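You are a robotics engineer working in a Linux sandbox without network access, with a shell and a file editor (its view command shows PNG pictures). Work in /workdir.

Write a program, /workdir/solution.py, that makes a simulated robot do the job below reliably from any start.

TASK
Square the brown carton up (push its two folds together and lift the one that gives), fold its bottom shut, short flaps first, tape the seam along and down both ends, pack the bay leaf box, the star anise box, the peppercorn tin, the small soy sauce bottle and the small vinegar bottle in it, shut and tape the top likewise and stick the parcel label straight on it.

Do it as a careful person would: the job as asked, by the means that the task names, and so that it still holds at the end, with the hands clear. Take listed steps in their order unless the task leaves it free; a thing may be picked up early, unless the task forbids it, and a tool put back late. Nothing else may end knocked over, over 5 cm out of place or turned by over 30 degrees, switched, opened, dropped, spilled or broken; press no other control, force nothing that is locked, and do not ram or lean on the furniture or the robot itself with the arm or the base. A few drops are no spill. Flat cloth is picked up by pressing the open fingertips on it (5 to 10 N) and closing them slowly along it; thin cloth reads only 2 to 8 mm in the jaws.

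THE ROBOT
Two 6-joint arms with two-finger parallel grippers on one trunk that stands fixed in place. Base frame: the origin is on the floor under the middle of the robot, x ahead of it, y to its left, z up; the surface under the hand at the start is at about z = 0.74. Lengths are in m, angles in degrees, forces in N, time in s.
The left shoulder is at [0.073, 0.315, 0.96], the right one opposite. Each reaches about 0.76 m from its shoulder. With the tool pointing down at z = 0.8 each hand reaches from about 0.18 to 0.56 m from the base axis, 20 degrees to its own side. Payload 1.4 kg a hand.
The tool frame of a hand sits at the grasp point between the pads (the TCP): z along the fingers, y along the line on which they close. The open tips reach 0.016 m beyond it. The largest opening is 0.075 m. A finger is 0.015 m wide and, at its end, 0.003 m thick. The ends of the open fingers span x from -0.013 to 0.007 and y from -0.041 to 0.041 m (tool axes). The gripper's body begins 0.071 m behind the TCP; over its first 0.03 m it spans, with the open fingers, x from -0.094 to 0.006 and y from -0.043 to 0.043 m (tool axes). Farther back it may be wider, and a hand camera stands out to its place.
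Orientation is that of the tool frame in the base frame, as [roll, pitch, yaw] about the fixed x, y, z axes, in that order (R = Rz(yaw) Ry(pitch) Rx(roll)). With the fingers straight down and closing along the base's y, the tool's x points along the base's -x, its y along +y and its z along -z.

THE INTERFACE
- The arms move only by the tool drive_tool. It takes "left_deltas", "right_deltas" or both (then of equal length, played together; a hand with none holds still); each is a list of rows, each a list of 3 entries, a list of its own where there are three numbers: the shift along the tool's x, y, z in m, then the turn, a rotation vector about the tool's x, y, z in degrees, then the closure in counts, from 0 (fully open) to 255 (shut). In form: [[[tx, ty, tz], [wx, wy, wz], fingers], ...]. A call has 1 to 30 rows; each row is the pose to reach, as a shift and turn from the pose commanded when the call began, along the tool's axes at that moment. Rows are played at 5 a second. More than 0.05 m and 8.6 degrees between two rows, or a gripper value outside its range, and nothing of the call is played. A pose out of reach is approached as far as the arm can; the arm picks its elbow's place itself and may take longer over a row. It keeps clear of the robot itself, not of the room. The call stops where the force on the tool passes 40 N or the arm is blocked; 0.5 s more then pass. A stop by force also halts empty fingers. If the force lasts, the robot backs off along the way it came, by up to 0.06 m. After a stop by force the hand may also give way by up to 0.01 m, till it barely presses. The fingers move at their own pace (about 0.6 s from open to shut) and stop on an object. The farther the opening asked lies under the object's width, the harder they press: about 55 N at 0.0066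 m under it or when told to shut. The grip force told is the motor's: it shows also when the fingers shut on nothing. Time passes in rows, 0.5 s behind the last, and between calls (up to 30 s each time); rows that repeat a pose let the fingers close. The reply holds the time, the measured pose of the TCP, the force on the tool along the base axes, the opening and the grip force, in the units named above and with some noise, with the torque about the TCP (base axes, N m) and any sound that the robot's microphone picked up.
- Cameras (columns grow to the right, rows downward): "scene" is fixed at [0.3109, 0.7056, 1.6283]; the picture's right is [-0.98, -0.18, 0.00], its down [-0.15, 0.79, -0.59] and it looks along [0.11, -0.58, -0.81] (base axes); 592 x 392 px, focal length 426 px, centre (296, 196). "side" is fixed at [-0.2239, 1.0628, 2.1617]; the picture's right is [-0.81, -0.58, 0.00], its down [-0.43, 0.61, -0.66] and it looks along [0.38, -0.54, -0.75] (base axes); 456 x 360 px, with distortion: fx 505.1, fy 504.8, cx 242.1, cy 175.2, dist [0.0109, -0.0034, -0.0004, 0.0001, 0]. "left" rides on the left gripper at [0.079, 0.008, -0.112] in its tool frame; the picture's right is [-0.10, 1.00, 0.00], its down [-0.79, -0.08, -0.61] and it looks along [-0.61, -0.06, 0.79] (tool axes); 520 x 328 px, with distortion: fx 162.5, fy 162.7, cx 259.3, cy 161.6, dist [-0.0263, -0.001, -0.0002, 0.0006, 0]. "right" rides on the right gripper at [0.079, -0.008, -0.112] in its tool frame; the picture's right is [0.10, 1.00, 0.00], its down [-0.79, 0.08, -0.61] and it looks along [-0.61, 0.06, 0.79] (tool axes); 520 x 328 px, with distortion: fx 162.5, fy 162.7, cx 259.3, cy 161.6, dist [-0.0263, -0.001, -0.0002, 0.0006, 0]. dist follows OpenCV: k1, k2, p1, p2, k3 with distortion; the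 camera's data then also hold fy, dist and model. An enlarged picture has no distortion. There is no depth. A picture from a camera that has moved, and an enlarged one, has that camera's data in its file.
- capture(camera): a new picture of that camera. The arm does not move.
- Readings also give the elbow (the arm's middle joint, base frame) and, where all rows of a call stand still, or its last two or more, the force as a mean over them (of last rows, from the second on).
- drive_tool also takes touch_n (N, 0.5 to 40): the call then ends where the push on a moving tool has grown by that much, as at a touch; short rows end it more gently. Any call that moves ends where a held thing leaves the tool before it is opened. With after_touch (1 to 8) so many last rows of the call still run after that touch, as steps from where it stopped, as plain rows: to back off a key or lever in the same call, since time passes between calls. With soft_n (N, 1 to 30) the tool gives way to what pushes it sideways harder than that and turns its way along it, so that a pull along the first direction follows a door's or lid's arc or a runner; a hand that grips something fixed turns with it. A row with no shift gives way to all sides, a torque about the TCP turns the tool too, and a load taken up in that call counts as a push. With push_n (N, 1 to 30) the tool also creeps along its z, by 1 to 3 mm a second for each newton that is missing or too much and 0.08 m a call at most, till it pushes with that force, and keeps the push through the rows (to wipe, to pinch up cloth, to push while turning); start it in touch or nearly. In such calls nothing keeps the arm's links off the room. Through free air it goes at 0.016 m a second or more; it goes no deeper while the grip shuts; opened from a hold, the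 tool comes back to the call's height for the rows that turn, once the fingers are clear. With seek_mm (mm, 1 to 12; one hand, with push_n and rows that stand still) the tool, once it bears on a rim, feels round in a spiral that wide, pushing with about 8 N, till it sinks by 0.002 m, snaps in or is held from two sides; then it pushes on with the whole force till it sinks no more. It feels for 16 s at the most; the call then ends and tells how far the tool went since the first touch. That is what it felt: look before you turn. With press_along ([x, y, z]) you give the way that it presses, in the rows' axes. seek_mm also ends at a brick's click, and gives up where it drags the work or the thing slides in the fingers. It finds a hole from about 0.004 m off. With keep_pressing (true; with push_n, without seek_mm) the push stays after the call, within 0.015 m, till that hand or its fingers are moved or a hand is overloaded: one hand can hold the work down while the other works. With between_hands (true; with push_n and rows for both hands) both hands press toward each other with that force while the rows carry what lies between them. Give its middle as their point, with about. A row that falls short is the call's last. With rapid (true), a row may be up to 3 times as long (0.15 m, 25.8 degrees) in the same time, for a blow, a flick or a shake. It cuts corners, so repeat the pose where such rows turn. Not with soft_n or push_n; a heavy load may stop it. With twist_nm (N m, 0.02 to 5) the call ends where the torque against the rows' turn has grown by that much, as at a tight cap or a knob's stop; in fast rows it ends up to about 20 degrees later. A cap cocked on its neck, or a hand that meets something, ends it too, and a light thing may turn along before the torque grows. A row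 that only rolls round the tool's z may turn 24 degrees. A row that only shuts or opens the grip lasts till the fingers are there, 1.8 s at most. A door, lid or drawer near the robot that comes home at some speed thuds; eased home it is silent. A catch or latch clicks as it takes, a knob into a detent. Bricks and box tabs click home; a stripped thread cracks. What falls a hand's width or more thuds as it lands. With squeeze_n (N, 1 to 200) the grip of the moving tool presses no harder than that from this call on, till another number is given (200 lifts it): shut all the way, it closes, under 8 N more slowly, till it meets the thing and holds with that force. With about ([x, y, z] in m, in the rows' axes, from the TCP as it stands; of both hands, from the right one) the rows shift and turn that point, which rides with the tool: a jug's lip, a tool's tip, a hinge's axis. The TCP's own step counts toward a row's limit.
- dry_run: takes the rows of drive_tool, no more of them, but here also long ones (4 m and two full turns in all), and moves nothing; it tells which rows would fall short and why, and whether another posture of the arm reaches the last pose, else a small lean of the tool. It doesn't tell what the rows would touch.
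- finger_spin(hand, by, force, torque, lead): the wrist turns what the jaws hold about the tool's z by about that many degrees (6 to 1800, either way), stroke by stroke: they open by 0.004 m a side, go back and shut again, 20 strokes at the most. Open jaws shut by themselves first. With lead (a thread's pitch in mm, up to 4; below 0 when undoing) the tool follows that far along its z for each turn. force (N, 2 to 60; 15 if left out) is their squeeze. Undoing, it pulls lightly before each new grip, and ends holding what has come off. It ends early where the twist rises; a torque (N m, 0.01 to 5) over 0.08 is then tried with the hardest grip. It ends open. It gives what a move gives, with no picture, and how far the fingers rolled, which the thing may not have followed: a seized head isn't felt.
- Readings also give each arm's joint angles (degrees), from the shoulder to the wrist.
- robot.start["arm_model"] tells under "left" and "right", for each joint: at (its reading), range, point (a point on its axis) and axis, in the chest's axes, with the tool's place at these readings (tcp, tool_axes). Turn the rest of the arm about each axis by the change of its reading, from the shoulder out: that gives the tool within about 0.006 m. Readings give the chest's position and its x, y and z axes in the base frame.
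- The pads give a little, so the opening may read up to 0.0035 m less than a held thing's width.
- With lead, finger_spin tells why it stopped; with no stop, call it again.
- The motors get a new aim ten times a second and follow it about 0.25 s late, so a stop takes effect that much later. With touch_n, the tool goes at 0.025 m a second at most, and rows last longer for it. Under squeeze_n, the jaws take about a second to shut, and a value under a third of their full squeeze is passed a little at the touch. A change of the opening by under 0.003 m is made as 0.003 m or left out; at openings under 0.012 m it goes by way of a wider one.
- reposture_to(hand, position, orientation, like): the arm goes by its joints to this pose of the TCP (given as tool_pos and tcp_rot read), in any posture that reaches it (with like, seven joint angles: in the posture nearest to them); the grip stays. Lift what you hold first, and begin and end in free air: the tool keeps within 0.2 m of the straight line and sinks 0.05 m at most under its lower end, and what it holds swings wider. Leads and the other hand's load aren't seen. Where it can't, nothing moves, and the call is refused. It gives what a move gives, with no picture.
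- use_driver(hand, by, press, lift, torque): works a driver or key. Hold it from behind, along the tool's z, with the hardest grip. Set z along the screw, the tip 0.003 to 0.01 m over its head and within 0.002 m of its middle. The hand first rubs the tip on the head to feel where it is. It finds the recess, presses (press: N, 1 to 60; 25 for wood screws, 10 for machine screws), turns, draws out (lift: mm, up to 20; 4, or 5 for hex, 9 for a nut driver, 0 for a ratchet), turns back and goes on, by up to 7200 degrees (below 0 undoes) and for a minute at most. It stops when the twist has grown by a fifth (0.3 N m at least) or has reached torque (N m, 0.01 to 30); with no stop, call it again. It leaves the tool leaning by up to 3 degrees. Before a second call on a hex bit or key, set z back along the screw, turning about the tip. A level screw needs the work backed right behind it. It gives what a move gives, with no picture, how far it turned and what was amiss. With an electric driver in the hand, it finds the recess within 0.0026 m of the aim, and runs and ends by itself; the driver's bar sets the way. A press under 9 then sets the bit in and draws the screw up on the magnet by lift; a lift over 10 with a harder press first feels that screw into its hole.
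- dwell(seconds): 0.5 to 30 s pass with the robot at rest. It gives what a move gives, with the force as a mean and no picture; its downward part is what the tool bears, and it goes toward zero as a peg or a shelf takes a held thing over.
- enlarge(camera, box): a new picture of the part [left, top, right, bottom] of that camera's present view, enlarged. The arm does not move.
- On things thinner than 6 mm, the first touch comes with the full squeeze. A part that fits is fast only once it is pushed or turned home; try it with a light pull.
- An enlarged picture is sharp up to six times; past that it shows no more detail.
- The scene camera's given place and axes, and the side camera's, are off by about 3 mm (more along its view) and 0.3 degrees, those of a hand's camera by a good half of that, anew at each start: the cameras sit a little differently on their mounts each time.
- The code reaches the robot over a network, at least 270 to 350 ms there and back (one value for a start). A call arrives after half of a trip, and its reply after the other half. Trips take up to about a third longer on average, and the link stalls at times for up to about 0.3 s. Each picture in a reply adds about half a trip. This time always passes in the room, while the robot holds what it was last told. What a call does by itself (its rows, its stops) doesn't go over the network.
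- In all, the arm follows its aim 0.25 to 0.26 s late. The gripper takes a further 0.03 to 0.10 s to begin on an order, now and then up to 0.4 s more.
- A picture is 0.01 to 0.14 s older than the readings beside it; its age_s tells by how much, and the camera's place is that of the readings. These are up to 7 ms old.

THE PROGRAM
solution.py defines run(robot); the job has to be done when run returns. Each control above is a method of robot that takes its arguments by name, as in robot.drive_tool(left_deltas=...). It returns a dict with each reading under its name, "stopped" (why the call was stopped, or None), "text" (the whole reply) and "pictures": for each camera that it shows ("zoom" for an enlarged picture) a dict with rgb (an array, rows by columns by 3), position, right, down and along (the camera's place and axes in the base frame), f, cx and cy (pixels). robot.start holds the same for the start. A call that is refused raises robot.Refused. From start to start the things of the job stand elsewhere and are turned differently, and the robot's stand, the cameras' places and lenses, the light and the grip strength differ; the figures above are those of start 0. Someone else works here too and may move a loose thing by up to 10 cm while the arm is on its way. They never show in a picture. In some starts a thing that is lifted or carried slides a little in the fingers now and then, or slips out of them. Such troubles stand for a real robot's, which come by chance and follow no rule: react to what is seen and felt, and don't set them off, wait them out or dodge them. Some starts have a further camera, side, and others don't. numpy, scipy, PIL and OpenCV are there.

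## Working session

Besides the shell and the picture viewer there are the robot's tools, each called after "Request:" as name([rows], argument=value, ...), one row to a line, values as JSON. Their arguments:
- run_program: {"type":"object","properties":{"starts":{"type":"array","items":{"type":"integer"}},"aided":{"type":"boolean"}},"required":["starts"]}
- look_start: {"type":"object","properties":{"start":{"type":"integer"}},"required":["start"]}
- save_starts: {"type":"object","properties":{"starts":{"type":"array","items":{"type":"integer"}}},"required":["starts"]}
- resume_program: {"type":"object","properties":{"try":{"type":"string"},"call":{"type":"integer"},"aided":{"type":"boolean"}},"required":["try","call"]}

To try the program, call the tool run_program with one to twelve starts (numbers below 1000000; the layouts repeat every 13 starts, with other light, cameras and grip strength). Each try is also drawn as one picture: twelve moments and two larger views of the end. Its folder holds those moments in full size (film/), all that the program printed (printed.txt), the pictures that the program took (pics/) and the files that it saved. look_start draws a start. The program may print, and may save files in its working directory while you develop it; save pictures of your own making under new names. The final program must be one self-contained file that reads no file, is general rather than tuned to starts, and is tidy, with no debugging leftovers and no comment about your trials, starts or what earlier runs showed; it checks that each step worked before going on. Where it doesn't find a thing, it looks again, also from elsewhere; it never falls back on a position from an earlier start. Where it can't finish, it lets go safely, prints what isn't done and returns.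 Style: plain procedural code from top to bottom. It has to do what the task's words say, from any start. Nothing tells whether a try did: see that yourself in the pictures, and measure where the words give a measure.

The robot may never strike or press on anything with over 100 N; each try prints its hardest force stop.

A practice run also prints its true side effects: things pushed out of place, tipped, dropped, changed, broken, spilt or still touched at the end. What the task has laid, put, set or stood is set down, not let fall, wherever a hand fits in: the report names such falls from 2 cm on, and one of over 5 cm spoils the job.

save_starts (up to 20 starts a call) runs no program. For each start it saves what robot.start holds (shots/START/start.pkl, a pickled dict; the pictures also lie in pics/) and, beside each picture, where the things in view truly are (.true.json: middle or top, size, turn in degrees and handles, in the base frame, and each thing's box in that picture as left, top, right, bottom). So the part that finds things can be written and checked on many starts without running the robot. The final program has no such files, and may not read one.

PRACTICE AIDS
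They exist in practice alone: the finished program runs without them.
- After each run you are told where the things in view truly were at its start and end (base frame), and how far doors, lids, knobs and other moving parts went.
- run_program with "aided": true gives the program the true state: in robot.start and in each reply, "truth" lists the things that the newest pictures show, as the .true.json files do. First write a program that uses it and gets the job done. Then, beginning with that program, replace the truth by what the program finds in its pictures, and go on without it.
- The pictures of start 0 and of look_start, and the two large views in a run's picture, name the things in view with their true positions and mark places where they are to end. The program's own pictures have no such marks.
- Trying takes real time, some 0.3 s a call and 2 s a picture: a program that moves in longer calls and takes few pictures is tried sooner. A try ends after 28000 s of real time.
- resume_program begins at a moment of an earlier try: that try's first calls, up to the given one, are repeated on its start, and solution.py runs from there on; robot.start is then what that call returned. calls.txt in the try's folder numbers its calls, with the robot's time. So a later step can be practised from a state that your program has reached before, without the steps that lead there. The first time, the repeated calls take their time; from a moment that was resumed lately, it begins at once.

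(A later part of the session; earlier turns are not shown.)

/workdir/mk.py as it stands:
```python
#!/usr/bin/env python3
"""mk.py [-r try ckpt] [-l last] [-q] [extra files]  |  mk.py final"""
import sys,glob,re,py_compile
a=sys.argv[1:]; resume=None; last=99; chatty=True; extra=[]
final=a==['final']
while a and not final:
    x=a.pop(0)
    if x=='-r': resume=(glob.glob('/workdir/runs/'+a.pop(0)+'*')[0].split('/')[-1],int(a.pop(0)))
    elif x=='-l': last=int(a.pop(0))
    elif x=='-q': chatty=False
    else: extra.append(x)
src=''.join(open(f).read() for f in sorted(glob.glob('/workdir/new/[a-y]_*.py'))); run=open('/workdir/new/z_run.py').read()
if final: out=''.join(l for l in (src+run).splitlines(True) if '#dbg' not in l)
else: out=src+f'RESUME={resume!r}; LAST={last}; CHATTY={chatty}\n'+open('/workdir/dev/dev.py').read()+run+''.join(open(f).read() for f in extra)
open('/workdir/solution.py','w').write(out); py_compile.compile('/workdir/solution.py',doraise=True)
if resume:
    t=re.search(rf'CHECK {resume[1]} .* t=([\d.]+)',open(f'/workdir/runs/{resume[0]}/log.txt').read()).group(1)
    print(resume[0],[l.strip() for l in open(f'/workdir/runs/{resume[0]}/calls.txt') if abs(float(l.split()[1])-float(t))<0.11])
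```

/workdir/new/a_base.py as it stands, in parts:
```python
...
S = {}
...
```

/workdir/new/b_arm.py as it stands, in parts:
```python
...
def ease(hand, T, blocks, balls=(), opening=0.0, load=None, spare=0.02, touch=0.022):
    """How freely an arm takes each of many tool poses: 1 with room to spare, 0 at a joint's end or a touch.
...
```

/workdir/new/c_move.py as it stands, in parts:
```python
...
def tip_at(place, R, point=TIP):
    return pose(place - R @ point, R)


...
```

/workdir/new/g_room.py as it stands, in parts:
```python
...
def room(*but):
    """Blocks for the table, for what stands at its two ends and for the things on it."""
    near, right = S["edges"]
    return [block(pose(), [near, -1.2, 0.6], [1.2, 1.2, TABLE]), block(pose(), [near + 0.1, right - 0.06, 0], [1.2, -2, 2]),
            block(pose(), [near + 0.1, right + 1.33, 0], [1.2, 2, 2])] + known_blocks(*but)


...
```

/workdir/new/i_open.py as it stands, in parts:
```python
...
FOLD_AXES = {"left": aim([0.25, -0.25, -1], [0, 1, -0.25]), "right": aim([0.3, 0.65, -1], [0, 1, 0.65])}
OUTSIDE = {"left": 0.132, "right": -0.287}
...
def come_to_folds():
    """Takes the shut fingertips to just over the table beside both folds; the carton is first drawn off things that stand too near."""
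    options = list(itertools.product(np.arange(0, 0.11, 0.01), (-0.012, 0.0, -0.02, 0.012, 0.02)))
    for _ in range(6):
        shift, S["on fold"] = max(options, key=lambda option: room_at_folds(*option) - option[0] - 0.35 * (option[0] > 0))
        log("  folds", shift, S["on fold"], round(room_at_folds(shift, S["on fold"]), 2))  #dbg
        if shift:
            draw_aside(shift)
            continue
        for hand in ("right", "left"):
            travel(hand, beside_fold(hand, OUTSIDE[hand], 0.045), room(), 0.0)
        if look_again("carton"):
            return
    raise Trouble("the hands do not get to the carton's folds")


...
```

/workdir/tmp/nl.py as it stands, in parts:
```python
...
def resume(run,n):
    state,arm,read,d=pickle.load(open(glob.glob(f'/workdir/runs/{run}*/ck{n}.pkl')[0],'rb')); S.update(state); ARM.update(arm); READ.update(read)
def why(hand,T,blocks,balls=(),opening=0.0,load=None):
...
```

```bash
cd /workdir/tmp && cat > t24.py <<'E'
exec(open('nl.py').read())
for run in ['103_start54','102_start41']:
  try: resume(run,1)
  except Exception as e: print(run,'none'); continue
  C=S['things']['carton']; bl=room('carton')[1:]
  for x in (-0.035,-0.02,-0.012,0,0.012,0.02):
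    print(x,' '.join('%.2f/%.2f'%tuple(min(0.99,ease(hand, C @ tip_at([x, y - s, 0], FOLD_AXES[hand])[None], bl, spare=0.03, touch=0)[0]) for hand,y in OUTSIDE.items()) for s in np.arange(0,0.09,0.01)))
  print(why('right',C @ tip_at([-0.02, OUTSIDE['right']-0.03, 0], FOLD_AXES['right']),bl), list(S['things']))
E
python3 t24.py; grep -h "^draw\|^folds" ../runs/103_start*/log.txt | sed -n 1,22p | tr '\n' ';'
```

```text
-0.035 0.49/0.99 0.65/0.99 0.84/0.99 0.99/0.78 0.99/0.45 0.99/0.12 0.99/-0.22 0.99/-0.52 0.99/-0.55
-0.02 0.22/0.99 0.40/0.99 0.54/0.99 0.71/0.84 0.92/0.51 0.99/0.18 0.99/-0.15 0.99/-0.48 0.99/-0.76
-0.012 0.04/0.99 0.24/0.99 0.41/0.99 0.56/0.88 0.80/0.55 0.99/0.22 0.99/-0.11 0.99/-0.44 0.99/-0.76
0 -0.02/0.99 -0.01/0.99 0.19/0.99 0.50/0.94 0.76/0.61 0.99/0.28 0.99/-0.05 0.99/-0.38 0.99/-0.71
0.012 -0.16/0.99 0.03/0.99 0.28/0.99 0.55/0.99 0.77/0.67 0.99/0.34 0.99/0.01 0.99/-0.32 0.99/-0.64
0.02 -0.13/0.99 -0.07/0.99 0.18/0.99 0.44/0.99 0.71/0.71 0.99/0.38 0.99/0.05 0.99/-0.27 0.99/-0.60
q=[-3. 49. 96. 20. 56.  5.] room=54 block3:25@[ -8 -31 -86] block4:47@[ -8 -31 -86] block14:99@link13 ['carton', 'board', 'label', 'tray', 'bay leaf box', 'star anise box', 'small soy sauce bottle', 'small vinegar bottle', 'peppercorn tin', 'feeder', 'gun']
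-0.035 0.64/0.99 0.82/0.99 0.99/0.99 0.99/0.69 0.99/0.36 0.99/0.04 0.99/-0.29 0.99/-0.52 0.99/-0.52
-0.02 0.40/0.99 0.53/0.99 0.71/0.99 0.90/0.70 0.99/0.37 0.99/0.05 0.99/-0.28 0.99/-0.60 0.99/-0.76
-0.012 0.23/0.99 0.41/0.99 0.56/0.99 0.74/0.76 0.98/0.43 0.99/0.11 0.99/-0.22 0.99/-0.55 0.99/-0.76
0 -0.01/0.99 0.17/0.99 0.40/0.99 0.60/0.84 0.88/0.52 0.99/0.19 0.99/-0.13 0.99/-0.46 0.99/-0.76
0.012 -0.05/0.99 0.03/0.99 0.31/0.99 0.63/0.93 0.88/0.60 0.99/0.28 0.99/-0.05 0.99/-0.37 0.99/-0.70
0.02 -0.07/0.99 0.16/0.99 0.40/0.99 0.62/0.99 0.87/0.66 0.99/0.34 0.99/0.01 0.99/-0.31 0.99/-0.64
q=[-3. 49. 97. 19. 56.  5.] room=54 block3:21@[ -8 -31 -86] block4:43@[ -8 -31 -86] block14:101@link13 ['carton', 'board', 'label', 'tray', 'bay leaf box', 'star anise box', 'peppercorn tin', 'small soy sauce bottle', 'small vinegar bottle', 'feeder', 'gun']
folds 0.0 -0.02 0.7;folds 0.0 -0.02 0.7;folds 0.0 -0.035 0.49;folds 0.0 -0.02 0.7;folds 0.0 -0.02 0.7;folds 0.0 0.0 0.7;folds 0.0 -0.02 0.7;folds 0.0 -0.02 0.7;folds 0.04 0.0 0.68;draw 0 0 [3 -1 4];draw 0 3 [1 0 8];draw 0 6 [1 -1 7];draw 10 6 [2 6 7];draw 20 6 [2 7 7];draw 30 6 [2 3 7];draw 40 6 [2 2 7];draw 40 0 [-13 -11 -9];folds 0.0 0.0 0.7;folds 0.0 -0.02 0.7;folds 0.0 -0.02 0.7;
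```

```bash
cd /workdir && sed -i 's/- option\[0\] - 0.35 \* (option\[0\] > 0))/- option[0] - 0.25 * (option[0] > 0))/' new/i_open.py && ./mk.py -q && cat sum.sh
```

```text
#!/bin/bash
# sum.sh runno : what stands out in each start's log
for d in $(ls -d /workdir/runs/$1* | sort -V); do echo "== $(basename $d) $(grep CHECK $d/log.txt | tail -1)"
awk '/^CHECK/{n=$2+1} /FAILED|said|travel|REACH|UNCLEAR|OTHER WAY|fell short/{print n": "$0}' $d/log.txt | cut -c1-${2:-200} | head -${3:-14}; grep -v "is packed\|Could not" $d/printed.txt | tail -3 | cut -c1-60; done; date +%T
```

Request:
run_program(starts=[65,66,67,68,69,70,71,72,73,74], aided=true)

```text
start 65: the program ran to its end; ended at 1799 s after 911 calls; force stops 0; side effects: none; picture: runs/104_start65/film.png
truly, at the start (base frame, m): brown carton middle [0.419, 0.047, 0.742], turned -91.0 degrees; bay leaf box middle [0.67, 0.404, 0.76], turned 139.0 degrees; brown carton inside top [0.375, 0.048, 0.818], turned -91.0 degrees; star anise box middle [0.585, 0.306, 0.764], turned 139.0 degrees; peppercorn tin middle [0.497, 0.33, 0.772], turned 139.0 degrees; small soy sauce bottle middle [0.633, 0.49, 0.784], turned 139.0 degrees; small vinegar bottle middle [0.564, 0.411, 0.784], turned 139.0 degrees; parcel label middle [0.461, -0.459, 0.815], turned -94.0 degrees; brown carton back bottom flap middle [0.327, -0.1, 0.751], turned to 0.0 degrees (shut 90.0, open 0.0); brown carton front bottom flap middle [0.331, 0.049, 0.742], turned to 0.0 degrees (shut 90.0, open 0.0); brown carton back wall middle [0.416, -0.103, 0.751], turned to 178.0 degrees (shut 90.0, open 0.0); brown carton left bottom flap middle [0.335, 0.084, 0.748], turned to 0.0 degrees (shut 90.0, open 0.0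); brown carton left wall middle [0.42, 0.082, 0.748], turned to 2.0 degrees (shut 90.0, open 0.0); brown carton back top flap middle [0.504, -0.105, 0.751], turned to 0.0 degrees (shut 90.0, open 0.0); brown carton front top flap middle [0.508, 0.045, 0.742], turned to 0.0 degrees (shut 90.0, open 0.0); brown carton left top flap middle [0.505, 0.08, 0.748], turned to 0.0 degrees (shut 90.0, open 0.0)
truly, at the end (base frame, m): brown carton middle [0.493, -0.148, 0.792], turned 176.0 degrees; bay leaf box middle [0.55, -0.047, 0.803], turned 85.0 degrees; star anise box middle [0.561, -0.047, 0.767], turned 88.0 degrees; peppercorn tin middle [0.569, -0.118, 0.775], turned -158.0 degrees; small soy sauce bottle middle [0.488, -0.098, 0.784], turned 167.0 degrees; small vinegar bottle middle [0.486, -0.046, 0.784], turned -123.0 degrees; parcel label middle [0.496, -0.103, 0.845], turned -88.0 degrees; red tape gun middle [0.465, -0.286, 0.769], turned -3.0 degrees; label feeder middle [0.487, -0.46, 0.777], turned -94.0 degrees; brown carton right top flap middle [0.424, -0.066, 0.835], turned to 95.6 degrees (shut 90.0, open 0.0); brown carton front top flap middle [0.496, -0.109, 0.843], turned to 90.2 degrees (shut 90.0, open 0.0); brown carton right wall middle [0.386, -0.063, 0.792], turned to 89.5 degrees (shut 90.0, open 0.0); brown carton front bottom flap middle [0.496, -0.109, 0.742], turned to 90.0 degrees (shut 90.0, open 0.0); brown carton back top flap middle [0.5, -0.032, 0.843], turned to 90.1 degrees (shut 90.0, open 0.0); goods tray middle [0.596, 0.383, 0.746], turned 139.0 degrees; brown carton left top flap middle [0.571, -0.076, 0.839], turned to 89.8 degrees (shut 90.0, open 0.0)
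truly, parts that move: brown carton back bottom flap turns from 90 (shut) to 0 (open) degrees: 0 at the start, -1.5 to 90.3 on the way, 90 at the end; brown carton front bottom flap turns from 90 (shut) to 0 (open) degrees: 0 at the start, 0 to 90.3 on the way, 90 at the end; brown carton back wall turns from 90 (shut) to 0 (open) degrees: 178 at the start, 45 to 178 on the way, 90.5 at the end; brown carton left bottom flap turns from 90 (shut) to 0 (open) degrees: 0 at the start, -1 to 154.2 on the way, 89.7 at the end; brown carton left wall turns from 90 (shut) to 0 (open) degrees: 2 at the start, 2 to 135 on the way, 89.5 at the end; brown carton back top flap turns from 90 (shut) to 0 (open) degrees: 0 at the start, -0.6 to 90.3 on the way, 90.1 at the end; brown carton front top flap turns from 90 (shut) to 0 (open) degrees: 0 at the start, -1.3 to 90.3 on the way, 90.2 at the end; brown carton left top flap turns from 90 (shut) to 0 (open) degrees: 0 at the start, -2.3 to 103.1 on the way, 89.8 at the end
The carton is packed, taped and labelled.

start 66: the program ran to its end; ended at 1790 s after 895 calls; force stops 0; side effects: none; picture: runs/104_start66/film.png
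truly, at the start (base frame, m): brown carton middle [0.515, 0.101, 0.742], turned -90.0 degrees; bay leaf box middle [0.564, 0.352, 0.76], turned 41.0 degrees; brown carton inside top [0.47, 0.102, 0.818], turned -90.0 degrees; star anise box middle [0.479, 0.451, 0.764], turned 41.0 degrees; peppercorn tin middle [0.515, 0.535, 0.772], turned 41.0 degrees; small soy sauce bottle middle [0.653, 0.377, 0.784], turned 41.0 degrees; small vinegar bottle middle [0.585, 0.456, 0.784], turned 41.0 degrees; parcel label middle [0.494, -0.41, 0.815], turned -90.0 degrees; label feeder middle [0.52, -0.41, 0.777], turned -90.0 degrees; red tape gun middle [0.462, -0.25, 0.769], turned 9.0 degrees; brown carton back bottom flap middle [0.425, -0.048, 0.751], turned to 0.0 degrees (shut 90.0, open 0.0); goods tray middle [0.553, 0.429, 0.746], turned 41.0 degrees
truly, at the end (base frame, m): brown carton middle [0.492, -0.121, 0.792], turned 171.0 degrees; bay leaf box middle [0.559, -0.03, 0.803], turned 79.0 degrees; brown carton inside top [0.504, -0.046, 0.748], turned 171.0 degrees; star anise box middle [0.573, -0.029, 0.767], turned 82.0 degrees; peppercorn tin middle [0.569, -0.102, 0.775], turned 64.0 degrees; small soy sauce bottle middle [0.492, -0.071, 0.784], turned -109.0 degrees; small vinegar bottle middle [0.496, -0.017, 0.784], turned -93.0 degrees; parcel label middle [0.496, -0.083, 0.845], turned -98.0 degrees; red tape gun middle [0.457, -0.25, 0.769], turned 9.0 degrees; label feeder middle [0.52, -0.41, 0.777], turned -90.0 degrees; brown carton front top flap middle [0.498, -0.084, 0.843], turned to 90.1 degrees (shut 90.0, open 0.0); brown carton right top flap middle [0.431, -0.034, 0.835], turned to 96.4 degrees (shut 90.0, open 0.0); brown carton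 right wall middle [0.394, -0.028, 0.792], turned to 89.8 degrees (shut 90.0, open 0.0); goods tray middle [0.553, 0.429, 0.746], turned 41.0 degrees; brown carton back top flap middle [0.51, -0.007, 0.843], turned to 89.9 degrees (shut 90.0, open 0.0); brown carton left top flap middle [0.577, -0.057, 0.839], turned to 89.8 degrees (shut 90.0, open 0.0)
truly, parts that move: brown carton back bottom flap turns from 90 (shut) to 0 (open) degrees: 0 at the start, -3.3 to 90.3 on the way, 90 at the end; brown carton back wall turns from 90 (shut) to 0 (open) degrees: 178 at the start, 45 to 178 on the way, 90.2 at the end; brown carton left bottom flap turns from 90 (shut) to 0 (open) degrees: 0 at the start, -0.4 to 148.6 on the way, 89.7 at the end; brown carton front bottom flap turns from 90 (shut) to 0 (open) degrees: 0 at the start, -1.4 to 90.3 on the way, 90 at the end; brown carton left wall turns from 90 (shut) to 0 (open) degrees: 2 at the start, 2 to 135 on the way, 89.8 at the end; brown carton left top flap turns from 90 (shut) to 0 (open) degrees: 0 at the start, -3 to 104.1 on the way, 89.8 at the end; brown carton right bottom flap turns from 90 (shut) to 0 (open) degrees: -0 at the start, -1.3 to 109.1 on the way, 89.7 at the end; brown carton right wall turns from 90 (shut) to 0 (open) degrees: 2 at the start, 2 to 135 on the way, 89.8 at the end
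Could not turn it over: the arm stopped in row 5 (right hand): the held thing left the tool; the commanded pose is now the measured one.
The carton is packed, taped and labelled.

start 67: the program ran to its end; ended at 1783 s after 881 calls; force stops 0; side effects: none; picture: runs/104_start67/film.png
truly, at the start (base frame, m): brown carton middle [0.51, 0.1, 0.742], turned -90.0 degrees; bay leaf box middle [0.653, 0.414, 0.76], turned 132.0 degrees; brown carton inside top [0.465, 0.1, 0.818], turned -90.0 degrees; star anise box middle [0.557, 0.326, 0.764], turned 132.0 degrees; peppercorn tin middle [0.472, 0.36, 0.772], turned 132.0 degrees; small soy sauce bottle middle [0.626, 0.503, 0.784], turned 132.0 degrees; small vinegar bottle middle [0.548, 0.432, 0.784], turned 132.0 degrees; parcel label middle [0.476, -0.403, 0.815], turned -99.0 degrees; brown carton back bottom flap middle [0.421, -0.05, 0.751], turned to 0.0 degrees (shut 90.0, open 0.0); brown carton right bottom flap middle [0.425, -0.085, 0.744], turned to -0.0 degrees (shut 90.0, open 0.0); brown carton front bottom flap middle [0.421, 0.1, 0.742], turned to 0.0 degrees (shut 90.0, open 0.0); brown carton left bottom flap middle [0.425, 0.135, 0.748], turned to 0.0 degrees (shut 90.0, open 0.0); brown carton back wall middle [0.51, -0.05, 0.751], turned to 178.0 degrees (shut 90.0, open 0.0); brown carton right wall middle [0.51, -0.085, 0.744], turned to 2.0 degrees (shut 90.0, open 0.0); brown carton left wall middle [0.51, 0.135, 0.748], turned to 2.0 degrees (shut 90.0, open 0.0); brown carton back top flap middle [0.599, -0.05, 0.751], turned to 0.0 degrees (shut 90.0, open 0.0)
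truly, at the end (base frame, m): brown carton middle [0.561, -0.085, 0.792], turned -153.0 degrees; bay leaf box middle [0.564, 0.026, 0.803], turned 117.0 degrees; brown carton inside top [0.526, -0.017, 0.748], turned -153.0 degrees; star anise box middle [0.573, 0.034, 0.767], turned 117.0 degrees; small soy sauce bottle middle [0.534, -0.044, 0.784], turned 137.0 degrees; small vinegar bottle middle [0.504, -0.002, 0.784], turned 31.0 degrees; parcel label middle [0.546, -0.048, 0.845], turned -66.0 degrees; label feeder middle [0.502, -0.407, 0.777], turned -99.0 degrees; brown carton right wall middle [0.426, -0.068, 0.792], turned to 89.7 degrees (shut 90.0, open 0.0); brown carton right top flap middle [0.46, -0.05, 0.836], turned to 94.1 degrees (shut 90.0, open 0.0); red tape gun middle [0.538, -0.26, 0.769], turned 0.0 degrees; goods tray middle [0.576, 0.401, 0.746], turned 132.0 degrees; brown carton back wall middle [0.49, 0.051, 0.792], turned to 90.3 degrees (shut 90.0, open 0.0); brown carton front top flap middle [0.543, -0.051, 0.843], turned to 90.1 degrees (shut 90.0, open 0.0); brown carton right bottom flap middle [0.46, -0.05, 0.745], turned to 89.7 degrees (shut 90.0, open 0.0); brown carton back top flap middle [0.508, 0.017, 0.843], turned to 90.0 degrees (shut 90.0, open 0.0)
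truly, parts that move: brown carton back bottom flap turns from 90 (shut) to 0 (open) degrees: 0 at the start, -3.8 to 90.3 on the way, 90 at the end; brown carton right bottom flap turns from 90 (shut) to 0 (open) degrees: -0 at the start, -1 to 102.8 on the way, 89.7 at the end; brown carton front bottom flap turns from 90 (shut) to 0 (open) degrees: 0 at the start, -1.8 to 90.3 on the way, 90 at the end; brown carton left bottom flap turns from 90 (shut) to 0 (open) degrees: 0 at the start, -1 to 151 on the way, 89.7 at the end; brown carton back wall turns from 90 (shut) to 0 (open) degrees: 178 at the start, 45 to 178 on the way, 90.3 at the end; brown carton right wall turns from 90 (shut) to 0 (open) degrees: 2 at the start, 2 to 135 on the way, 89.7 at the end; brown carton left wall turns from 90 (shut) to 0 (open) degrees: 2 at the start, 2 to 135 on the way, 89.7 at the end; brown carton back top flap turns from 90 (shut) to 0 (open) degrees: 0 at the start, -0.3 to 90.3 on the way, 90 at the end
The carton is packed, taped and labelled.

start 68: the program ran to its end; ended at 1834 s after 975 calls; force stops 0; side effects: none; picture: runs/104_start68/film.png
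truly, at the start (base frame, m): bay leaf box middle [0.612, 0.527, 0.76], turned 118.0 degrees; brown carton inside top [0.365, 0.2, 0.818], turned -90.0 degrees; star anise box middle [0.497, 0.467, 0.764], turned 118.0 degrees; peppercorn tin middle [0.423, 0.521, 0.772], turned 118.0 degrees; small soy sauce bottle middle [0.609, 0.62, 0.784], turned 118.0 degrees; small vinegar bottle middle [0.516, 0.571, 0.784], turned 118.0 degrees; parcel label middle [0.444, -0.31, 0.815], turned -90.0 degrees; label feeder middle [0.47, -0.31, 0.777], turned -90.0 degrees; red tape gun middle [0.43, -0.16, 0.769], turned 0.0 degrees; brown carton right wall middle [0.41, 0.015, 0.744], turned to 2.0 degrees (shut 90.0, open 0.0); brown carton right bottom flap middle [0.325, 0.015, 0.744], turned to -0.0 degrees (shut 90.0, open 0.0); brown carton back wall middle [0.41, 0.05, 0.751], turned to 178.0 degrees (shut 90.0, open 0.0); brown carton back bottom flap middle [0.321, 0.05, 0.751], turned to 0.0 degrees (shut 90.0, open 0.0); brown carton back top flap middle [0.499, 0.05, 0.751], turned to 0.0 degrees (shut 90.0, open 0.0); brown carton left bottom flap middle [0.325, 0.235, 0.748], turned to 0.0 degrees (shut 90.0, open 0.0); goods tray middle [0.535, 0.534, 0.746], turned 118.0 degrees
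truly, at the end (base frame, m): brown carton middle [0.421, -0.017, 0.792], turned 176.0 degrees; bay leaf box middle [0.481, 0.078, 0.803], turned 89.0 degrees; brown carton inside top [0.426, 0.059, 0.748], turned 176.0 degrees; star anise box middle [0.485, 0.083, 0.767], turned 87.0 degrees; peppercorn tin middle [0.496, 0.012, 0.775], turned 95.0 degrees; small soy sauce bottle middle [0.416, 0.031, 0.784], turned 134.0 degrees; small vinegar bottle middle [0.414, 0.085, 0.784], turned 168.0 degrees; parcel label middle [0.429, 0.026, 0.845], turned -99.0 degrees; label feeder middle [0.47, -0.31, 0.777], turned -90.0 degrees; brown carton right top flap middle [0.352, 0.065, 0.839], turned to 90.5 degrees (shut 90.0, open 0.0); brown carton back top flap middle [0.428, 0.098, 0.843], turned to 90.1 degrees (shut 90.0, open 0.0); brown carton back wall middle [0.431, 0.136, 0.792], turned to 90.4 degrees (shut 90.0, open 0.0); brown carton right wall middle [0.314, 0.067, 0.792], turned to 89.6 degrees (shut 90.0, open 0.0); red tape gun middle [0.427, -0.159, 0.769], turned 1.0 degrees; brown carton front top flap middle [0.423, 0.021, 0.843], turned to 90.1 degrees (shut 90.0, open 0.0); brown carton back bottom flap middle [0.428, 0.098, 0.742], turned to 90.0 degrees (shut 90.0, open 0.0)
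truly, parts that move: brown carton right wall turns from 90 (shut) to 0 (open) degrees: 2 at the start, 2 to 135 on the way, 89.6 at the end; brown carton right bottom flap turns from 90 (shut) to 0 (open) degrees: -0 at the start, -0.6 to 111 on the way, 89.7 at the end; brown carton back wall turns from 90 (shut) to 0 (open) degrees: 178 at the start, 45 to 178 on the way, 90.4 at the end; brown carton back bottom flap turns from 90 (shut) to 0 (open) degrees: 0 at the start, -2.1 to 90.3 on the way, 90 at the end; brown carton back top flap turns from 90 (shut) to 0 (open) degrees: 0 at the start, -0.5 to 90.3 on the way, 90.1 at the end; brown carton left bottom flap turns from 90 (shut) to 0 (open) degrees: 0 at the start, -1.2 to 147.9 on the way, 89.7 at the end; brown carton front bottom flap turns from 90 (shut) to 0 (open) degrees: 0 at the start, -0.1 to 90.3 on the way, 90 at the end; brown carton left wall turns from 90 (shut) to 0 (open) degrees: 2 at the start, 2 to 135 on the way, 89.6 at the end
The carton is packed, taped and labelled.

start 69: the program ran to its end; ended at 1074 s after 466 calls; force stops 0; side effects: padala vinegar was dropped, not set down; small vinegar bottle was let fall 7 cm into its place; picture: runs/104_start69/film.png
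truly, at the start (base frame, m): brown carton middle [0.389, 0.051, 0.742], turned -87.0 degrees; bay leaf box middle [0.619, 0.267, 0.76], turned 63.0 degrees; brown carton inside top [0.345, 0.049, 0.818], turned -87.0 degrees; star anise box middle [0.503, 0.326, 0.764], turned 63.0 degrees; peppercorn tin middle [0.505, 0.417, 0.772], turned 63.0 degrees; small soy sauce bottle middle [0.693, 0.324, 0.784], turned 63.0 degrees; small vinegar bottle middle [0.599, 0.371, 0.784], turned 63.0 degrees; parcel label middle [0.423, -0.459, 0.815], turned -91.0 degrees; brown carton back bottom flap middle [0.308, -0.103, 0.751], turned to 0.0 degrees (shut 90.0, open 0.0); brown carton front bottom flap middle [0.3, 0.046, 0.742], turned to 0.0 degrees (shut 90.0, open 0.0); brown carton left bottom flap middle [0.303, 0.082, 0.748], turned to 0.0 degrees (shut 90.0, open 0.0); brown carton back wall middle [0.396, -0.099, 0.751], turned to 178.0 degrees (shut 90.0, open 0.0); brown carton left wall middle [0.388, 0.086, 0.748], turned to 2.0 degrees (shut 90.0, open 0.0); brown carton back top flap middle [0.485, -0.095, 0.751], turned to 0.0 degrees (shut 90.0, open 0.0); brown carton front top flap middle [0.478, 0.055, 0.742], turned to 0.0 degrees (shut 90.0, open 0.0); brown carton left top flap middle [0.472, 0.09, 0.748], turned to 0.0 degrees (shut 90.0, open 0.0)
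truly, at the end (base frame, m): brown carton middle [0.269, 0.075, 0.792], turned 110.0 degrees; bay leaf box middle [0.619, 0.267, 0.76], turned 63.0 degrees; star anise box middle [0.395, 0.045, 0.767], turned 21.0 degrees; peppercorn tin middle [0.33, 0.014, 0.775], turned 46.0 degrees; small soy sauce bottle middle [0.693, 0.324, 0.784], turned 63.0 degrees; small vinegar bottle middle [0.345, 0.416, 0.762], turned 92.0 degrees; parcel label middle [0.423, -0.459, 0.815], turned -91.0 degrees; brown carton right top flap middle [0.304, 0.207, 0.877], turned to -1.2 degrees (shut 90.0, open 0.0); brown carton right wall middle [0.304, 0.206, 0.792], turned to 89.8 degrees (shut 90.0, open 0.0); brown carton right bottom flap middle [0.317, 0.17, 0.745], turned to 89.7 degrees (shut 90.0, open 0.0); brown carton back top flap middle [0.413, 0.126, 0.881], turned to 1.4 degrees (shut 90.0, open 0.0); label feeder middle [0.449, -0.46, 0.777], turned -91.0 degrees; brown carton back wall middle [0.414, 0.127, 0.792], turned to 90.2 degrees (shut 90.0, open 0.0); brown carton front top flap middle [0.27, 0.075, 0.881], turned to 0.5 degrees (shut 90.0, open 0.0); brown carton back bottom flap middle [0.378, 0.114, 0.742], turned to 90.0 degrees (shut 90.0, open 0.0); red tape gun middle [0.295, -0.584, 0.769], turned 19.0 degrees
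truly, parts that move: brown carton back bottom flap turns from 90 (shut) to 0 (open) degrees: 0 at the start, -1.7 to 90.2 on the way, 90 at the end; brown carton front bottom flap turns from 90 (shut) to 0 (open) degrees: 0 at the start, -0.7 to 90.3 on the way, 90 at the end; brown carton left bottom flap turns from 90 (shut) to 0 (open) degrees: 0 at the start, -0.2 to 156 on the way, 89.7 at the end; brown carton back wall turns from 90 (shut) to 0 (open) degrees: 178 at the start, 45 to 178 on the way, 90.2 at the end; brown carton left wall turns from 90 (shut) to 0 (open) degrees: 2 at the start, 2 to 135 on the way, 89.8 at the end; brown carton back top flap turns from 90 (shut) to 0 (open) degrees: 0 at the start, 0 to 5.2 on the way, 1.4 at the end; brown carton front top flap turns from 90 (shut) to 0 (open) degrees: 0 at the start, -0.8 to 1.3 on the way, 0.5 at the end; brown carton left top flap turns from 90 (shut) to 0 (open) degrees: 0 at the start, -0.5 to 1 on the way, -0.4 at the end
Could not pack the goods: the arm stopped in row 6 (left hand): the held thing left the tool; the commanded pose is now the measured one.
Could not pack the goods: the small vinegar bottle is out of reach.
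Not done: pack the goods; fold its top flaps; tape its top; move it off the tape gun's place; lay the label on it; press the label on; put the tape gun back.

start 70: the program ran to its end; ended at 1752 s after 865 calls; force stops 0; side effects: none; picture: runs/104_start70/film.png
truly, at the start (base frame, m): brown carton middle [0.398, 0.0, 0.742], turned -98.0 degrees; bay leaf box middle [0.588, 0.371, 0.76], turned 159.0 degrees; brown carton inside top [0.354, 0.007, 0.818], turned -98.0 degrees; star anise box middle [0.542, 0.249, 0.764], turned 159.0 degrees; peppercorn tin middle [0.451, 0.241, 0.772], turned 159.0 degrees; small soy sauce bottle middle [0.523, 0.438, 0.784], turned 159.0 degrees; small vinegar bottle middle [0.486, 0.34, 0.784], turned 159.0 degrees; parcel label middle [0.444, -0.51, 0.815], turned -90.0 degrees; brown carton back bottom flap middle [0.289, -0.135, 0.751], turned to 0.0 degrees (shut 90.0, open 0.0); brown carton right bottom flap middle [0.288, -0.171, 0.744], turned to -0.0 degrees (shut 90.0, open 0.0); brown carton front bottom flap middle [0.31, 0.013, 0.742], turned to 0.0 degrees (shut 90.0, open 0.0); brown carton back wall middle [0.377, -0.148, 0.751], turned to 178.0 degrees (shut 90.0, open 0.0); brown carton left bottom flap middle [0.319, 0.047, 0.748], turned to 0.0 degrees (shut 90.0, open 0.0); brown carton right wall middle [0.372, -0.183, 0.744], turned to 2.0 degrees (shut 90.0, open 0.0); brown carton left wall middle [0.403, 0.035, 0.748], turned to 2.0 degrees (shut 90.0, open 0.0); brown carton back top flap middle [0.465, -0.161, 0.751], turned to 0.0 degrees (shut 90.0, open 0.0)
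truly, at the end (base frame, m): brown carton middle [0.46, -0.195, 0.792], turned -173.0 degrees; bay leaf box middle [0.5, -0.087, 0.803], turned 98.0 degrees; brown carton inside top [0.451, -0.119, 0.748], turned -173.0 degrees; star anise box middle [0.509, -0.086, 0.767], turned 97.0 degrees; peppercorn tin middle [0.529, -0.158, 0.775], turned -164.0 degrees; small soy sauce bottle middle [0.446, -0.149, 0.784], turned -111.0 degrees; small vinegar bottle middle [0.435, -0.096, 0.784], turned 57.0 degrees; parcel label middle [0.451, -0.153, 0.845], turned -77.0 degrees; brown carton right top flap middle [0.378, -0.127, 0.837], turned to 93.6 degrees (shut 90.0, open 0.0); red tape gun middle [0.414, -0.348, 0.769], turned 1.0 degrees; brown carton right wall middle [0.34, -0.132, 0.792], turned to 89.5 degrees (shut 90.0, open 0.0); brown carton front top flap middle [0.456, -0.157, 0.843], turned to 90.1 degrees (shut 90.0, open 0.0); brown carton back top flap middle [0.446, -0.081, 0.843], turned to 90.0 degrees (shut 90.0, open 0.0); label feeder middle [0.47, -0.51, 0.777], turned -90.0 degrees; goods tray middle [0.526, 0.325, 0.746], turned 159.0 degrees; brown carton left top flap middle [0.524, -0.111, 0.839], turned to 89.8 degrees (shut 90.0, open 0.0)
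truly, parts that move: brown carton back bottom flap turns from 90 (shut) to 0 (open) degrees: 0 at the start, -1.7 to 90.2 on the way, 90 at the end; brown carton right bottom flap turns from 90 (shut) to 0 (open) degrees: -0 at the start, -0.9 to 112.1 on the way, 89.7 at the end; brown carton front bottom flap turns from 90 (shut) to 0 (open) degrees: 0 at the start, 0 to 90.3 on the way, 90 at the end; brown carton back wall turns from 90 (shut) to 0 (open) degrees: 178 at the start, 45 to 178 on the way, 90.5 at the end; brown carton left bottom flap turns from 90 (shut) to 0 (open) degrees: 0 at the start, 0 to 152.6 on the way, 89.7 at the end; brown carton right wall turns from 90 (shut) to 0 (open) degrees: 2 at the start, 2 to 135 on the way, 89.5 at the end; brown carton left wall turns from 90 (shut) to 0 (open) degrees: 2 at the start, 2 to 135 on the way, 89.5 at the end; brown carton back top flap turns from 90 (shut) to 0 (open) degrees: 0 at the start, -0.9 to 90.2 on the way, 90 at the end
The carton is packed, taped and labelled.

start 71: the program ran to its end; ended at 1907 s after 935 calls; force stops 0; side effects: none; picture: runs/104_start71/film.png
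truly, at the start (base frame, m): brown carton middle [0.407, -0.001, 0.742], turned -88.0 degrees; bay leaf box middle [0.612, 0.324, 0.76], turned 118.0 degrees; brown carton inside top [0.362, -0.002, 0.818], turned -88.0 degrees; star anise box middle [0.497, 0.263, 0.764], turned 118.0 degrees; peppercorn tin middle [0.423, 0.316, 0.772], turned 118.0 degrees; small soy sauce bottle middle [0.608, 0.417, 0.784], turned 118.0 degrees; small vinegar bottle middle [0.515, 0.368, 0.784], turned 118.0 degrees; parcel label middle [0.418, -0.51, 0.815], turned -83.0 degrees; brown carton front bottom flap middle [0.318, -0.004, 0.742], turned to 0.0 degrees (shut 90.0, open 0.0); brown carton left bottom flap middle [0.321, 0.031, 0.748], turned to 0.0 degrees (shut 90.0, open 0.0); brown carton back bottom flap middle [0.324, -0.154, 0.751], turned to 0.0 degrees (shut 90.0, open 0.0); brown carton left wall middle [0.406, 0.034, 0.748], turned to 2.0 degrees (shut 90.0, open 0.0); brown carton back wall middle [0.412, -0.151, 0.751], turned to 178.0 degrees (shut 90.0, open 0.0); brown carton left top flap middle [0.491, 0.037, 0.748], turned to 0.0 degrees (shut 90.0, open 0.0); brown carton front top flap middle [0.496, 0.002, 0.742], turned to 0.0 degrees (shut 90.0, open 0.0); brown carton back top flap middle [0.501, -0.147, 0.751], turned to 0.0 degrees (shut 90.0, open 0.0)
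truly, at the end (base frame, m): brown carton middle [0.437, -0.051, 0.792], turned 169.0 degrees; bay leaf box middle [0.508, 0.037, 0.803], turned 78.0 degrees; brown carton inside top [0.452, 0.024, 0.748], turned 169.0 degrees; star anise box middle [0.517, 0.037, 0.767], turned 80.0 degrees; peppercorn tin middle [0.515, -0.036, 0.775], turned 166.0 degrees; small soy sauce bottle middle [0.438, -0.002, 0.784], turned 177.0 degrees; small vinegar bottle middle [0.443, 0.05, 0.784], turned -153.0 degrees; parcel label middle [0.445, -0.003, 0.845], turned -97.0 degrees; red tape gun middle [0.419, -0.323, 0.769], turned -2.0 degrees; label feeder middle [0.444, -0.507, 0.777], turned -83.0 degrees; brown carton right top flap middle [0.379, 0.039, 0.835], turned to 95.9 degrees (shut 90.0, open 0.0); brown carton right wall middle [0.342, 0.046, 0.792], turned to 89.5 degrees (shut 90.0, open 0.0); brown carton back top flap middle [0.458, 0.062, 0.843], turned to 90.1 degrees (shut 90.0, open 0.0); brown carton back wall middle [0.466, 0.1, 0.792], turned to 90.5 degrees (shut 90.0, open 0.0); goods tray middle [0.535, 0.33, 0.746], turned 118.0 degrees; brown carton front top flap middle [0.444, -0.014, 0.843], turned to 90.1 degrees (shut 90.0, open 0.0)
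truly, parts that move: brown carton front bottom flap turns from 90 (shut) to 0 (open) degrees: 0 at the start, 0 to 90.3 on the way, 90 at the end; brown carton left bottom flap turns from 90 (shut) to 0 (open) degrees: 0 at the start, 0 to 152.9 on the way, 89.7 at the end; brown carton back bottom flap turns from 90 (shut) to 0 (open) degrees: 0 at the start, -0.9 to 90.3 on the way, 90 at the end; brown carton left wall turns from 90 (shut) to 0 (open) degrees: 2 at the start, 2 to 135 on the way, 89.5 at the end; brown carton back wall turns from 90 (shut) to 0 (open) degrees: 178 at the start, 45 to 178 on the way, 90.5 at the end; brown carton left top flap turns from 90 (shut) to 0 (open) degrees: 0 at the start, -1.8 to 104.2 on the way, 89.8 at the end; brown carton front top flap turns from 90 (shut) to 0 (open) degrees: 0 at the start, -1.8 to 90.3 on the way, 90.1 at the end; brown carton back top flap turns from 90 (shut) to 0 (open) degrees: 0 at the start, -0.1 to 90.3 on the way, 90.1 at the end
The carton is packed, taped and labelled.

start 72: the program ran to its end; ended at 1887 s after 924 calls; force stops 0; side effects: none; picture: runs/104_start72/film.png
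truly, at the start (base frame, m): brown carton middle [0.388, 0.051, 0.742], turned -91.0 degrees; bay leaf box middle [0.421, 0.314, 0.76], turned -1.0 degrees; brown carton inside top [0.343, 0.052, 0.818], turned -91.0 degrees; star anise box middle [0.423, 0.444, 0.764], turned -1.0 degrees; peppercorn tin middle [0.506, 0.483, 0.772], turned -1.0 degrees; small soy sauce bottle middle [0.505, 0.273, 0.784], turned -1.0 degrees; small vinegar bottle middle [0.506, 0.377, 0.784], turned -1.0 degrees; parcel label middle [0.421, -0.468, 0.815], turned -81.0 degrees; brown carton back bottom flap middle [0.296, -0.097, 0.751], turned to 0.0 degrees (shut 90.0, open 0.0); brown carton right bottom flap middle [0.3, -0.132, 0.744], turned to -0.0 degrees (shut 90.0, open 0.0); brown carton front bottom flap middle [0.299, 0.053, 0.742], turned to 0.0 degrees (shut 90.0, open 0.0); brown carton back wall middle [0.385, -0.098, 0.751], turned to 178.0 degrees (shut 90.0, open 0.0); brown carton left bottom flap middle [0.303, 0.088, 0.748], turned to 0.0 degrees (shut 90.0, open 0.0); brown carton right wall middle [0.385, -0.134, 0.744], turned to 2.0 degrees (shut 90.0, open 0.0); brown carton left wall middle [0.388, 0.087, 0.748], turned to 2.0 degrees (shut 90.0, open 0.0); brown carton back top flap middle [0.474, -0.1, 0.751], turned to 0.0 degrees (shut 90.0, open 0.0)
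truly, at the end (base frame, m): brown carton middle [0.434, -0.095, 0.792], turned 178.0 degrees; bay leaf box middle [0.49, 0.009, 0.763], turned -90.0 degrees; brown carton inside top [0.437, -0.018, 0.748], turned 178.0 degrees; star anise box middle [0.496, 0.005, 0.799], turned -92.0 degrees; small soy sauce bottle middle [0.423, 0.006, 0.784], turned 109.0 degrees; parcel label middle [0.437, -0.047, 0.845], turned -92.0 degrees; red tape gun middle [0.392, -0.287, 0.769], turned 2.0 degrees; label feeder middle [0.447, -0.464, 0.777], turned -81.0 degrees; goods tray middle [0.464, 0.378, 0.746], turned -1.0 degrees; brown carton front top flap middle [0.436, -0.056, 0.843], turned to 90.1 degrees (shut 90.0, open 0.0); brown carton right top flap middle [0.362, -0.015, 0.838], turned to 92.1 degrees (shut 90.0, open 0.0); brown carton back wall middle [0.437, 0.059, 0.793], turned to 90.9 degrees (shut 90.0, open 0.0); brown carton back top flap middle [0.436, 0.021, 0.843], turned to 90.1 degrees (shut 90.0, open 0.0); brown carton right wall middle [0.324, -0.014, 0.792], turned to 89.1 degrees (shut 90.0, open 0.0); brown carton front bottom flap middle [0.436, -0.056, 0.742], turned to 89.9 degrees (shut 90.0, open 0.0); brown carton right bottom flap middle [0.362, -0.015, 0.746], turned to 89.7 degrees (shut 90.0, open 0.0)
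truly, parts that move: brown carton back bottom flap turns from 90 (shut) to 0 (open) degrees: 0 at the start, -2.6 to 90.3 on the way, 89.9 at the end; brown carton right bottom flap turns from 90 (shut) to 0 (open) degrees: -0 at the start, -1.1 to 109.1 on the way, 89.7 at the end; brown carton front bottom flap turns from 90 (shut) to 0 (open) degrees: 0 at the start, 0 to 90.3 on the way, 89.9 at the end; brown carton back wall turns from 90 (shut) to 0 (open) degrees: 178 at the start, 45 to 178 on the way, 90.9 at the end; brown carton left bottom flap turns from 90 (shut) to 0 (open) degrees: 0 at the start, -0.1 to 151.2 on the way, 89.7 at the end; brown carton right wall turns from 90 (shut) to 0 (open) degrees: 2 at the start, 2 to 135 on the way, 89.1 at the end; brown carton left wall turns from 90 (shut) to 0 (open) degrees: 2 at the start, 2 to 135 on the way, 89.1 at the end; brown carton back top flap turns from 90 (shut) to 0 (open) degrees: 0 at the start, -0.4 to 90.4 on the way, 90.1 at the end
The carton is packed, taped and labelled.

start 73: the program ran to its end; ended at 1223 s after 551 calls; force stops 0; side effects: none; picture: runs/104_start73/film.png
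truly, at the start (base frame, m): brown carton middle [0.41, 0.2, 0.742], turned -90.0 degrees; bay leaf box middle [0.483, 0.465, 0.76], turned 18.0 degrees; brown carton inside top [0.365, 0.2, 0.818], turned -90.0 degrees; star anise box middle [0.443, 0.589, 0.764], turned 18.0 degrees; peppercorn tin middle [0.509, 0.652, 0.772], turned 18.0 degrees; small soy sauce bottle middle [0.575, 0.452, 0.784], turned 18.0 degrees; small vinegar bottle middle [0.543, 0.553, 0.784], turned 18.0 degrees; parcel label middle [0.389, -0.308, 0.815], turned -101.0 degrees; brown carton back bottom flap middle [0.321, 0.05, 0.751], turned to 0.0 degrees (shut 90.0, open 0.0); brown carton back wall middle [0.41, 0.05, 0.751], turned to 178.0 degrees (shut 90.0, open 0.0); red tape gun middle [0.409, -0.12, 0.769], turned -7.0 degrees; brown carton front bottom flap middle [0.321, 0.2, 0.742], turned to 0.0 degrees (shut 90.0, open 0.0); brown carton back top flap middle [0.499, 0.05, 0.751], turned to 0.0 degrees (shut 90.0, open 0.0); brown carton left bottom flap middle [0.325, 0.235, 0.748], turned to 0.0 degrees (shut 90.0, open 0.0); brown carton left wall middle [0.41, 0.235, 0.748], turned to 2.0 degrees (shut 90.0, open 0.0); brown carton front top flap middle [0.499, 0.2, 0.742], turned to 0.0 degrees (shut 90.0, open 0.0)
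truly, at the end (base frame, m): brown carton middle [0.279, 0.078, 0.792], turned 120.0 degrees; bay leaf box middle [0.395, 0.086, 0.763], turned -151.0 degrees; brown carton inside top [0.346, 0.116, 0.748], turned 120.0 degrees; star anise box middle [0.398, 0.076, 0.799], turned -150.0 degrees; peppercorn tin middle [0.509, 0.652, 0.772], turned 18.0 degrees; small soy sauce bottle middle [0.361, 0.141, 0.786], turned -13.0 degrees; small vinegar bottle middle [0.316, 0.11, 0.784], turned 1.0 degrees; parcel label middle [0.389, -0.308, 0.815], turned -101.0 degrees; brown carton front top flap middle [0.28, 0.078, 0.881], turned to 0.7 degrees (shut 90.0, open 0.0); brown carton back top flap middle [0.412, 0.154, 0.881], turned to 1.4 degrees (shut 90.0, open 0.0); brown carton right top flap middle [0.291, 0.214, 0.877], turned to -1.0 degrees (shut 90.0, open 0.0); brown carton left top flap middle [0.402, 0.019, 0.877], turned to -0.2 degrees (shut 90.0, open 0.0); brown carton right wall middle [0.291, 0.214, 0.792], turned to 89.8 degrees (shut 90.0, open 0.0); brown carton back wall middle [0.413, 0.154, 0.792], turned to 90.2 degrees (shut 90.0, open 0.0); label feeder middle [0.414, -0.313, 0.777], turned -101.0 degrees; brown carton left wall middle [0.401, 0.019, 0.792], turned to 89.8 degrees (shut 90.0, open 0.0)
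truly, parts that move: brown carton back bottom flap turns from 90 (shut) to 0 (open) degrees: 0 at the start, -1.7 to 90.3 on the way, 90.1 at the end; brown carton back wall turns from 90 (shut) to 0 (open) degrees: 178 at the start, 45 to 178 on the way, 90.2 at the end; brown carton front bottom flap turns from 90 (shut) to 0 (open) degrees: 0 at the start, -2 to 90.3 on the way, 90.1 at the end; brown carton back top flap turns from 90 (shut) to 0 (open) degrees: 0 at the start, -0.5 to 2 on the way, 1.4 at the end; brown carton left bottom flap turns from 90 (shut) to 0 (open) degrees: 0 at the start, -0.3 to 138.8 on the way, 89.8 at the end; brown carton left wall turns from 90 (shut) to 0 (open) degrees: 2 at the start, 2 to 135 on the way, 89.8 at the end; brown carton front top flap turns from 90 (shut) to 0 (open) degrees: 0 at the start, -1.4 to 1.3 on the way, 0.7 at the end; brown carton left top flap turns from 90 (shut) to 0 (open) degrees: 0 at the start, -0.3 to 0.6 on the way, -0.2 at the end
Could not pack the goods: the peppercorn tin is out of reach.
Could not pack the goods: the peppercorn tin is out of reach.
Not done: pack the goods; fold its top flaps; tape its top; move it off the tape gun's place; lay the label on it; press the label on; put the tape gun back.

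start 74: the program ran to its end; ended at 1817 s after 910 calls; force stops 0; side effects: none; picture: runs/104_start74/film.png
truly, at the start (base frame, m): brown carton middle [0.487, -0.004, 0.742], turned -88.0 degrees; bay leaf box middle [0.609, 0.205, 0.76], turned 65.0 degrees; brown carton inside top [0.442, -0.005, 0.818], turned -88.0 degrees; star anise box middle [0.491, 0.261, 0.764], turned 65.0 degrees; peppercorn tin middle [0.49, 0.352, 0.772], turned 65.0 degrees; small soy sauce bottle middle [0.681, 0.264, 0.784], turned 65.0 degrees; small vinegar bottle middle [0.586, 0.309, 0.784], turned 65.0 degrees; parcel label middle [0.496, -0.502, 0.815], turned -97.0 degrees; brown carton back bottom flap middle [0.402, -0.156, 0.751], turned to 0.0 degrees (shut 90.0, open 0.0); brown carton front bottom flap middle [0.398, -0.007, 0.742], turned to 0.0 degrees (shut 90.0, open 0.0); brown carton left bottom flap middle [0.401, 0.029, 0.748], turned to 0.0 degrees (shut 90.0, open 0.0); brown carton right bottom flap middle [0.407, -0.191, 0.744], turned to -0.0 degrees (shut 90.0, open 0.0); brown carton back wall middle [0.491, -0.154, 0.751], turned to 178.0 degrees (shut 90.0, open 0.0); brown carton left wall middle [0.486, 0.031, 0.748], turned to 2.0 degrees (shut 90.0, open 0.0); brown carton right wall middle [0.492, -0.189, 0.744], turned to 2.0 degrees (shut 90.0, open 0.0); brown carton back top flap middle [0.58, -0.152, 0.751], turned to 0.0 degrees (shut 90.0, open 0.0)
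truly, at the end (base frame, m): brown carton middle [0.486, -0.072, 0.792], turned 173.0 degrees; bay leaf box middle [0.553, 0.024, 0.803], turned 83.0 degrees; brown carton inside top [0.495, 0.004, 0.748], turned 173.0 degrees; peppercorn tin middle [0.561, -0.048, 0.775], turned 115.0 degrees; small soy sauce bottle middle [0.489, -0.022, 0.784], turned -85.0 degrees; parcel label middle [0.496, -0.032, 0.845], turned -94.0 degrees; red tape gun middle [0.507, -0.345, 0.769], turned 4.0 degrees; label feeder middle [0.522, -0.506, 0.777], turned -97.0 degrees; brown carton right top flap middle [0.422, 0.013, 0.835], turned to 96.4 degrees (shut 90.0, open 0.0); brown carton right wall middle [0.384, 0.018, 0.792], turned to 89.8 degrees (shut 90.0, open 0.0); goods tray middle [0.568, 0.271, 0.746], turned 65.0 degrees; brown carton back top flap middle [0.5, 0.043, 0.843], turned to 90.1 degrees (shut 90.0, open 0.0); brown carton back wall middle [0.504, 0.081, 0.792], turned to 90.2 degrees (shut 90.0, open 0.0); brown carton front top flap middle [0.491, -0.034, 0.843], turned to 90.2 degrees (shut 90.0, open 0.0); brown carton back bottom flap middle [0.5, 0.043, 0.742], turned to 90.0 degrees (shut 90.0, open 0.0); brown carton front bottom flap middle [0.491, -0.034, 0.742], turned to 90.0 degrees (shut 90.0, open 0.0)
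truly, parts that move: brown carton back bottom flap turns from 90 (shut) to 0 (open) degrees: 0 at the start, -3.9 to 90.3 on the way, 90 at the end; brown carton front bottom flap turns from 90 (shut) to 0 (open) degrees: 0 at the start, 0 to 90.3 on the way, 90 at the end; brown carton left bottom flap turns from 90 (shut) to 0 (open) degrees: 0 at the start, -0.4 to 154.1 on the way, 89.7 at the end; brown carton right bottom flap turns from 90 (shut) to 0 (open) degrees: -0 at the start, -0.8 to 109.9 on the way, 89.7 at the end; brown carton back wall turns from 90 (shut) to 0 (open) degrees: 178 at the start, 45 to 178 on the way, 90.2 at the end; brown carton left wall turns from 90 (shut) to 0 (open) degrees: 2 at the start, 2 to 135 on the way, 89.8 at the end; brown carton right wall turns from 90 (shut) to 0 (open) degrees: 2 at the start, 2 to 135 on the way, 89.8 at the end; brown carton back top flap turns from 90 (shut) to 0 (open) degrees: 0 at the start, -0.2 to 90.3 on the way, 90.1 at the end
The carton is packed, taped and labelled.
```

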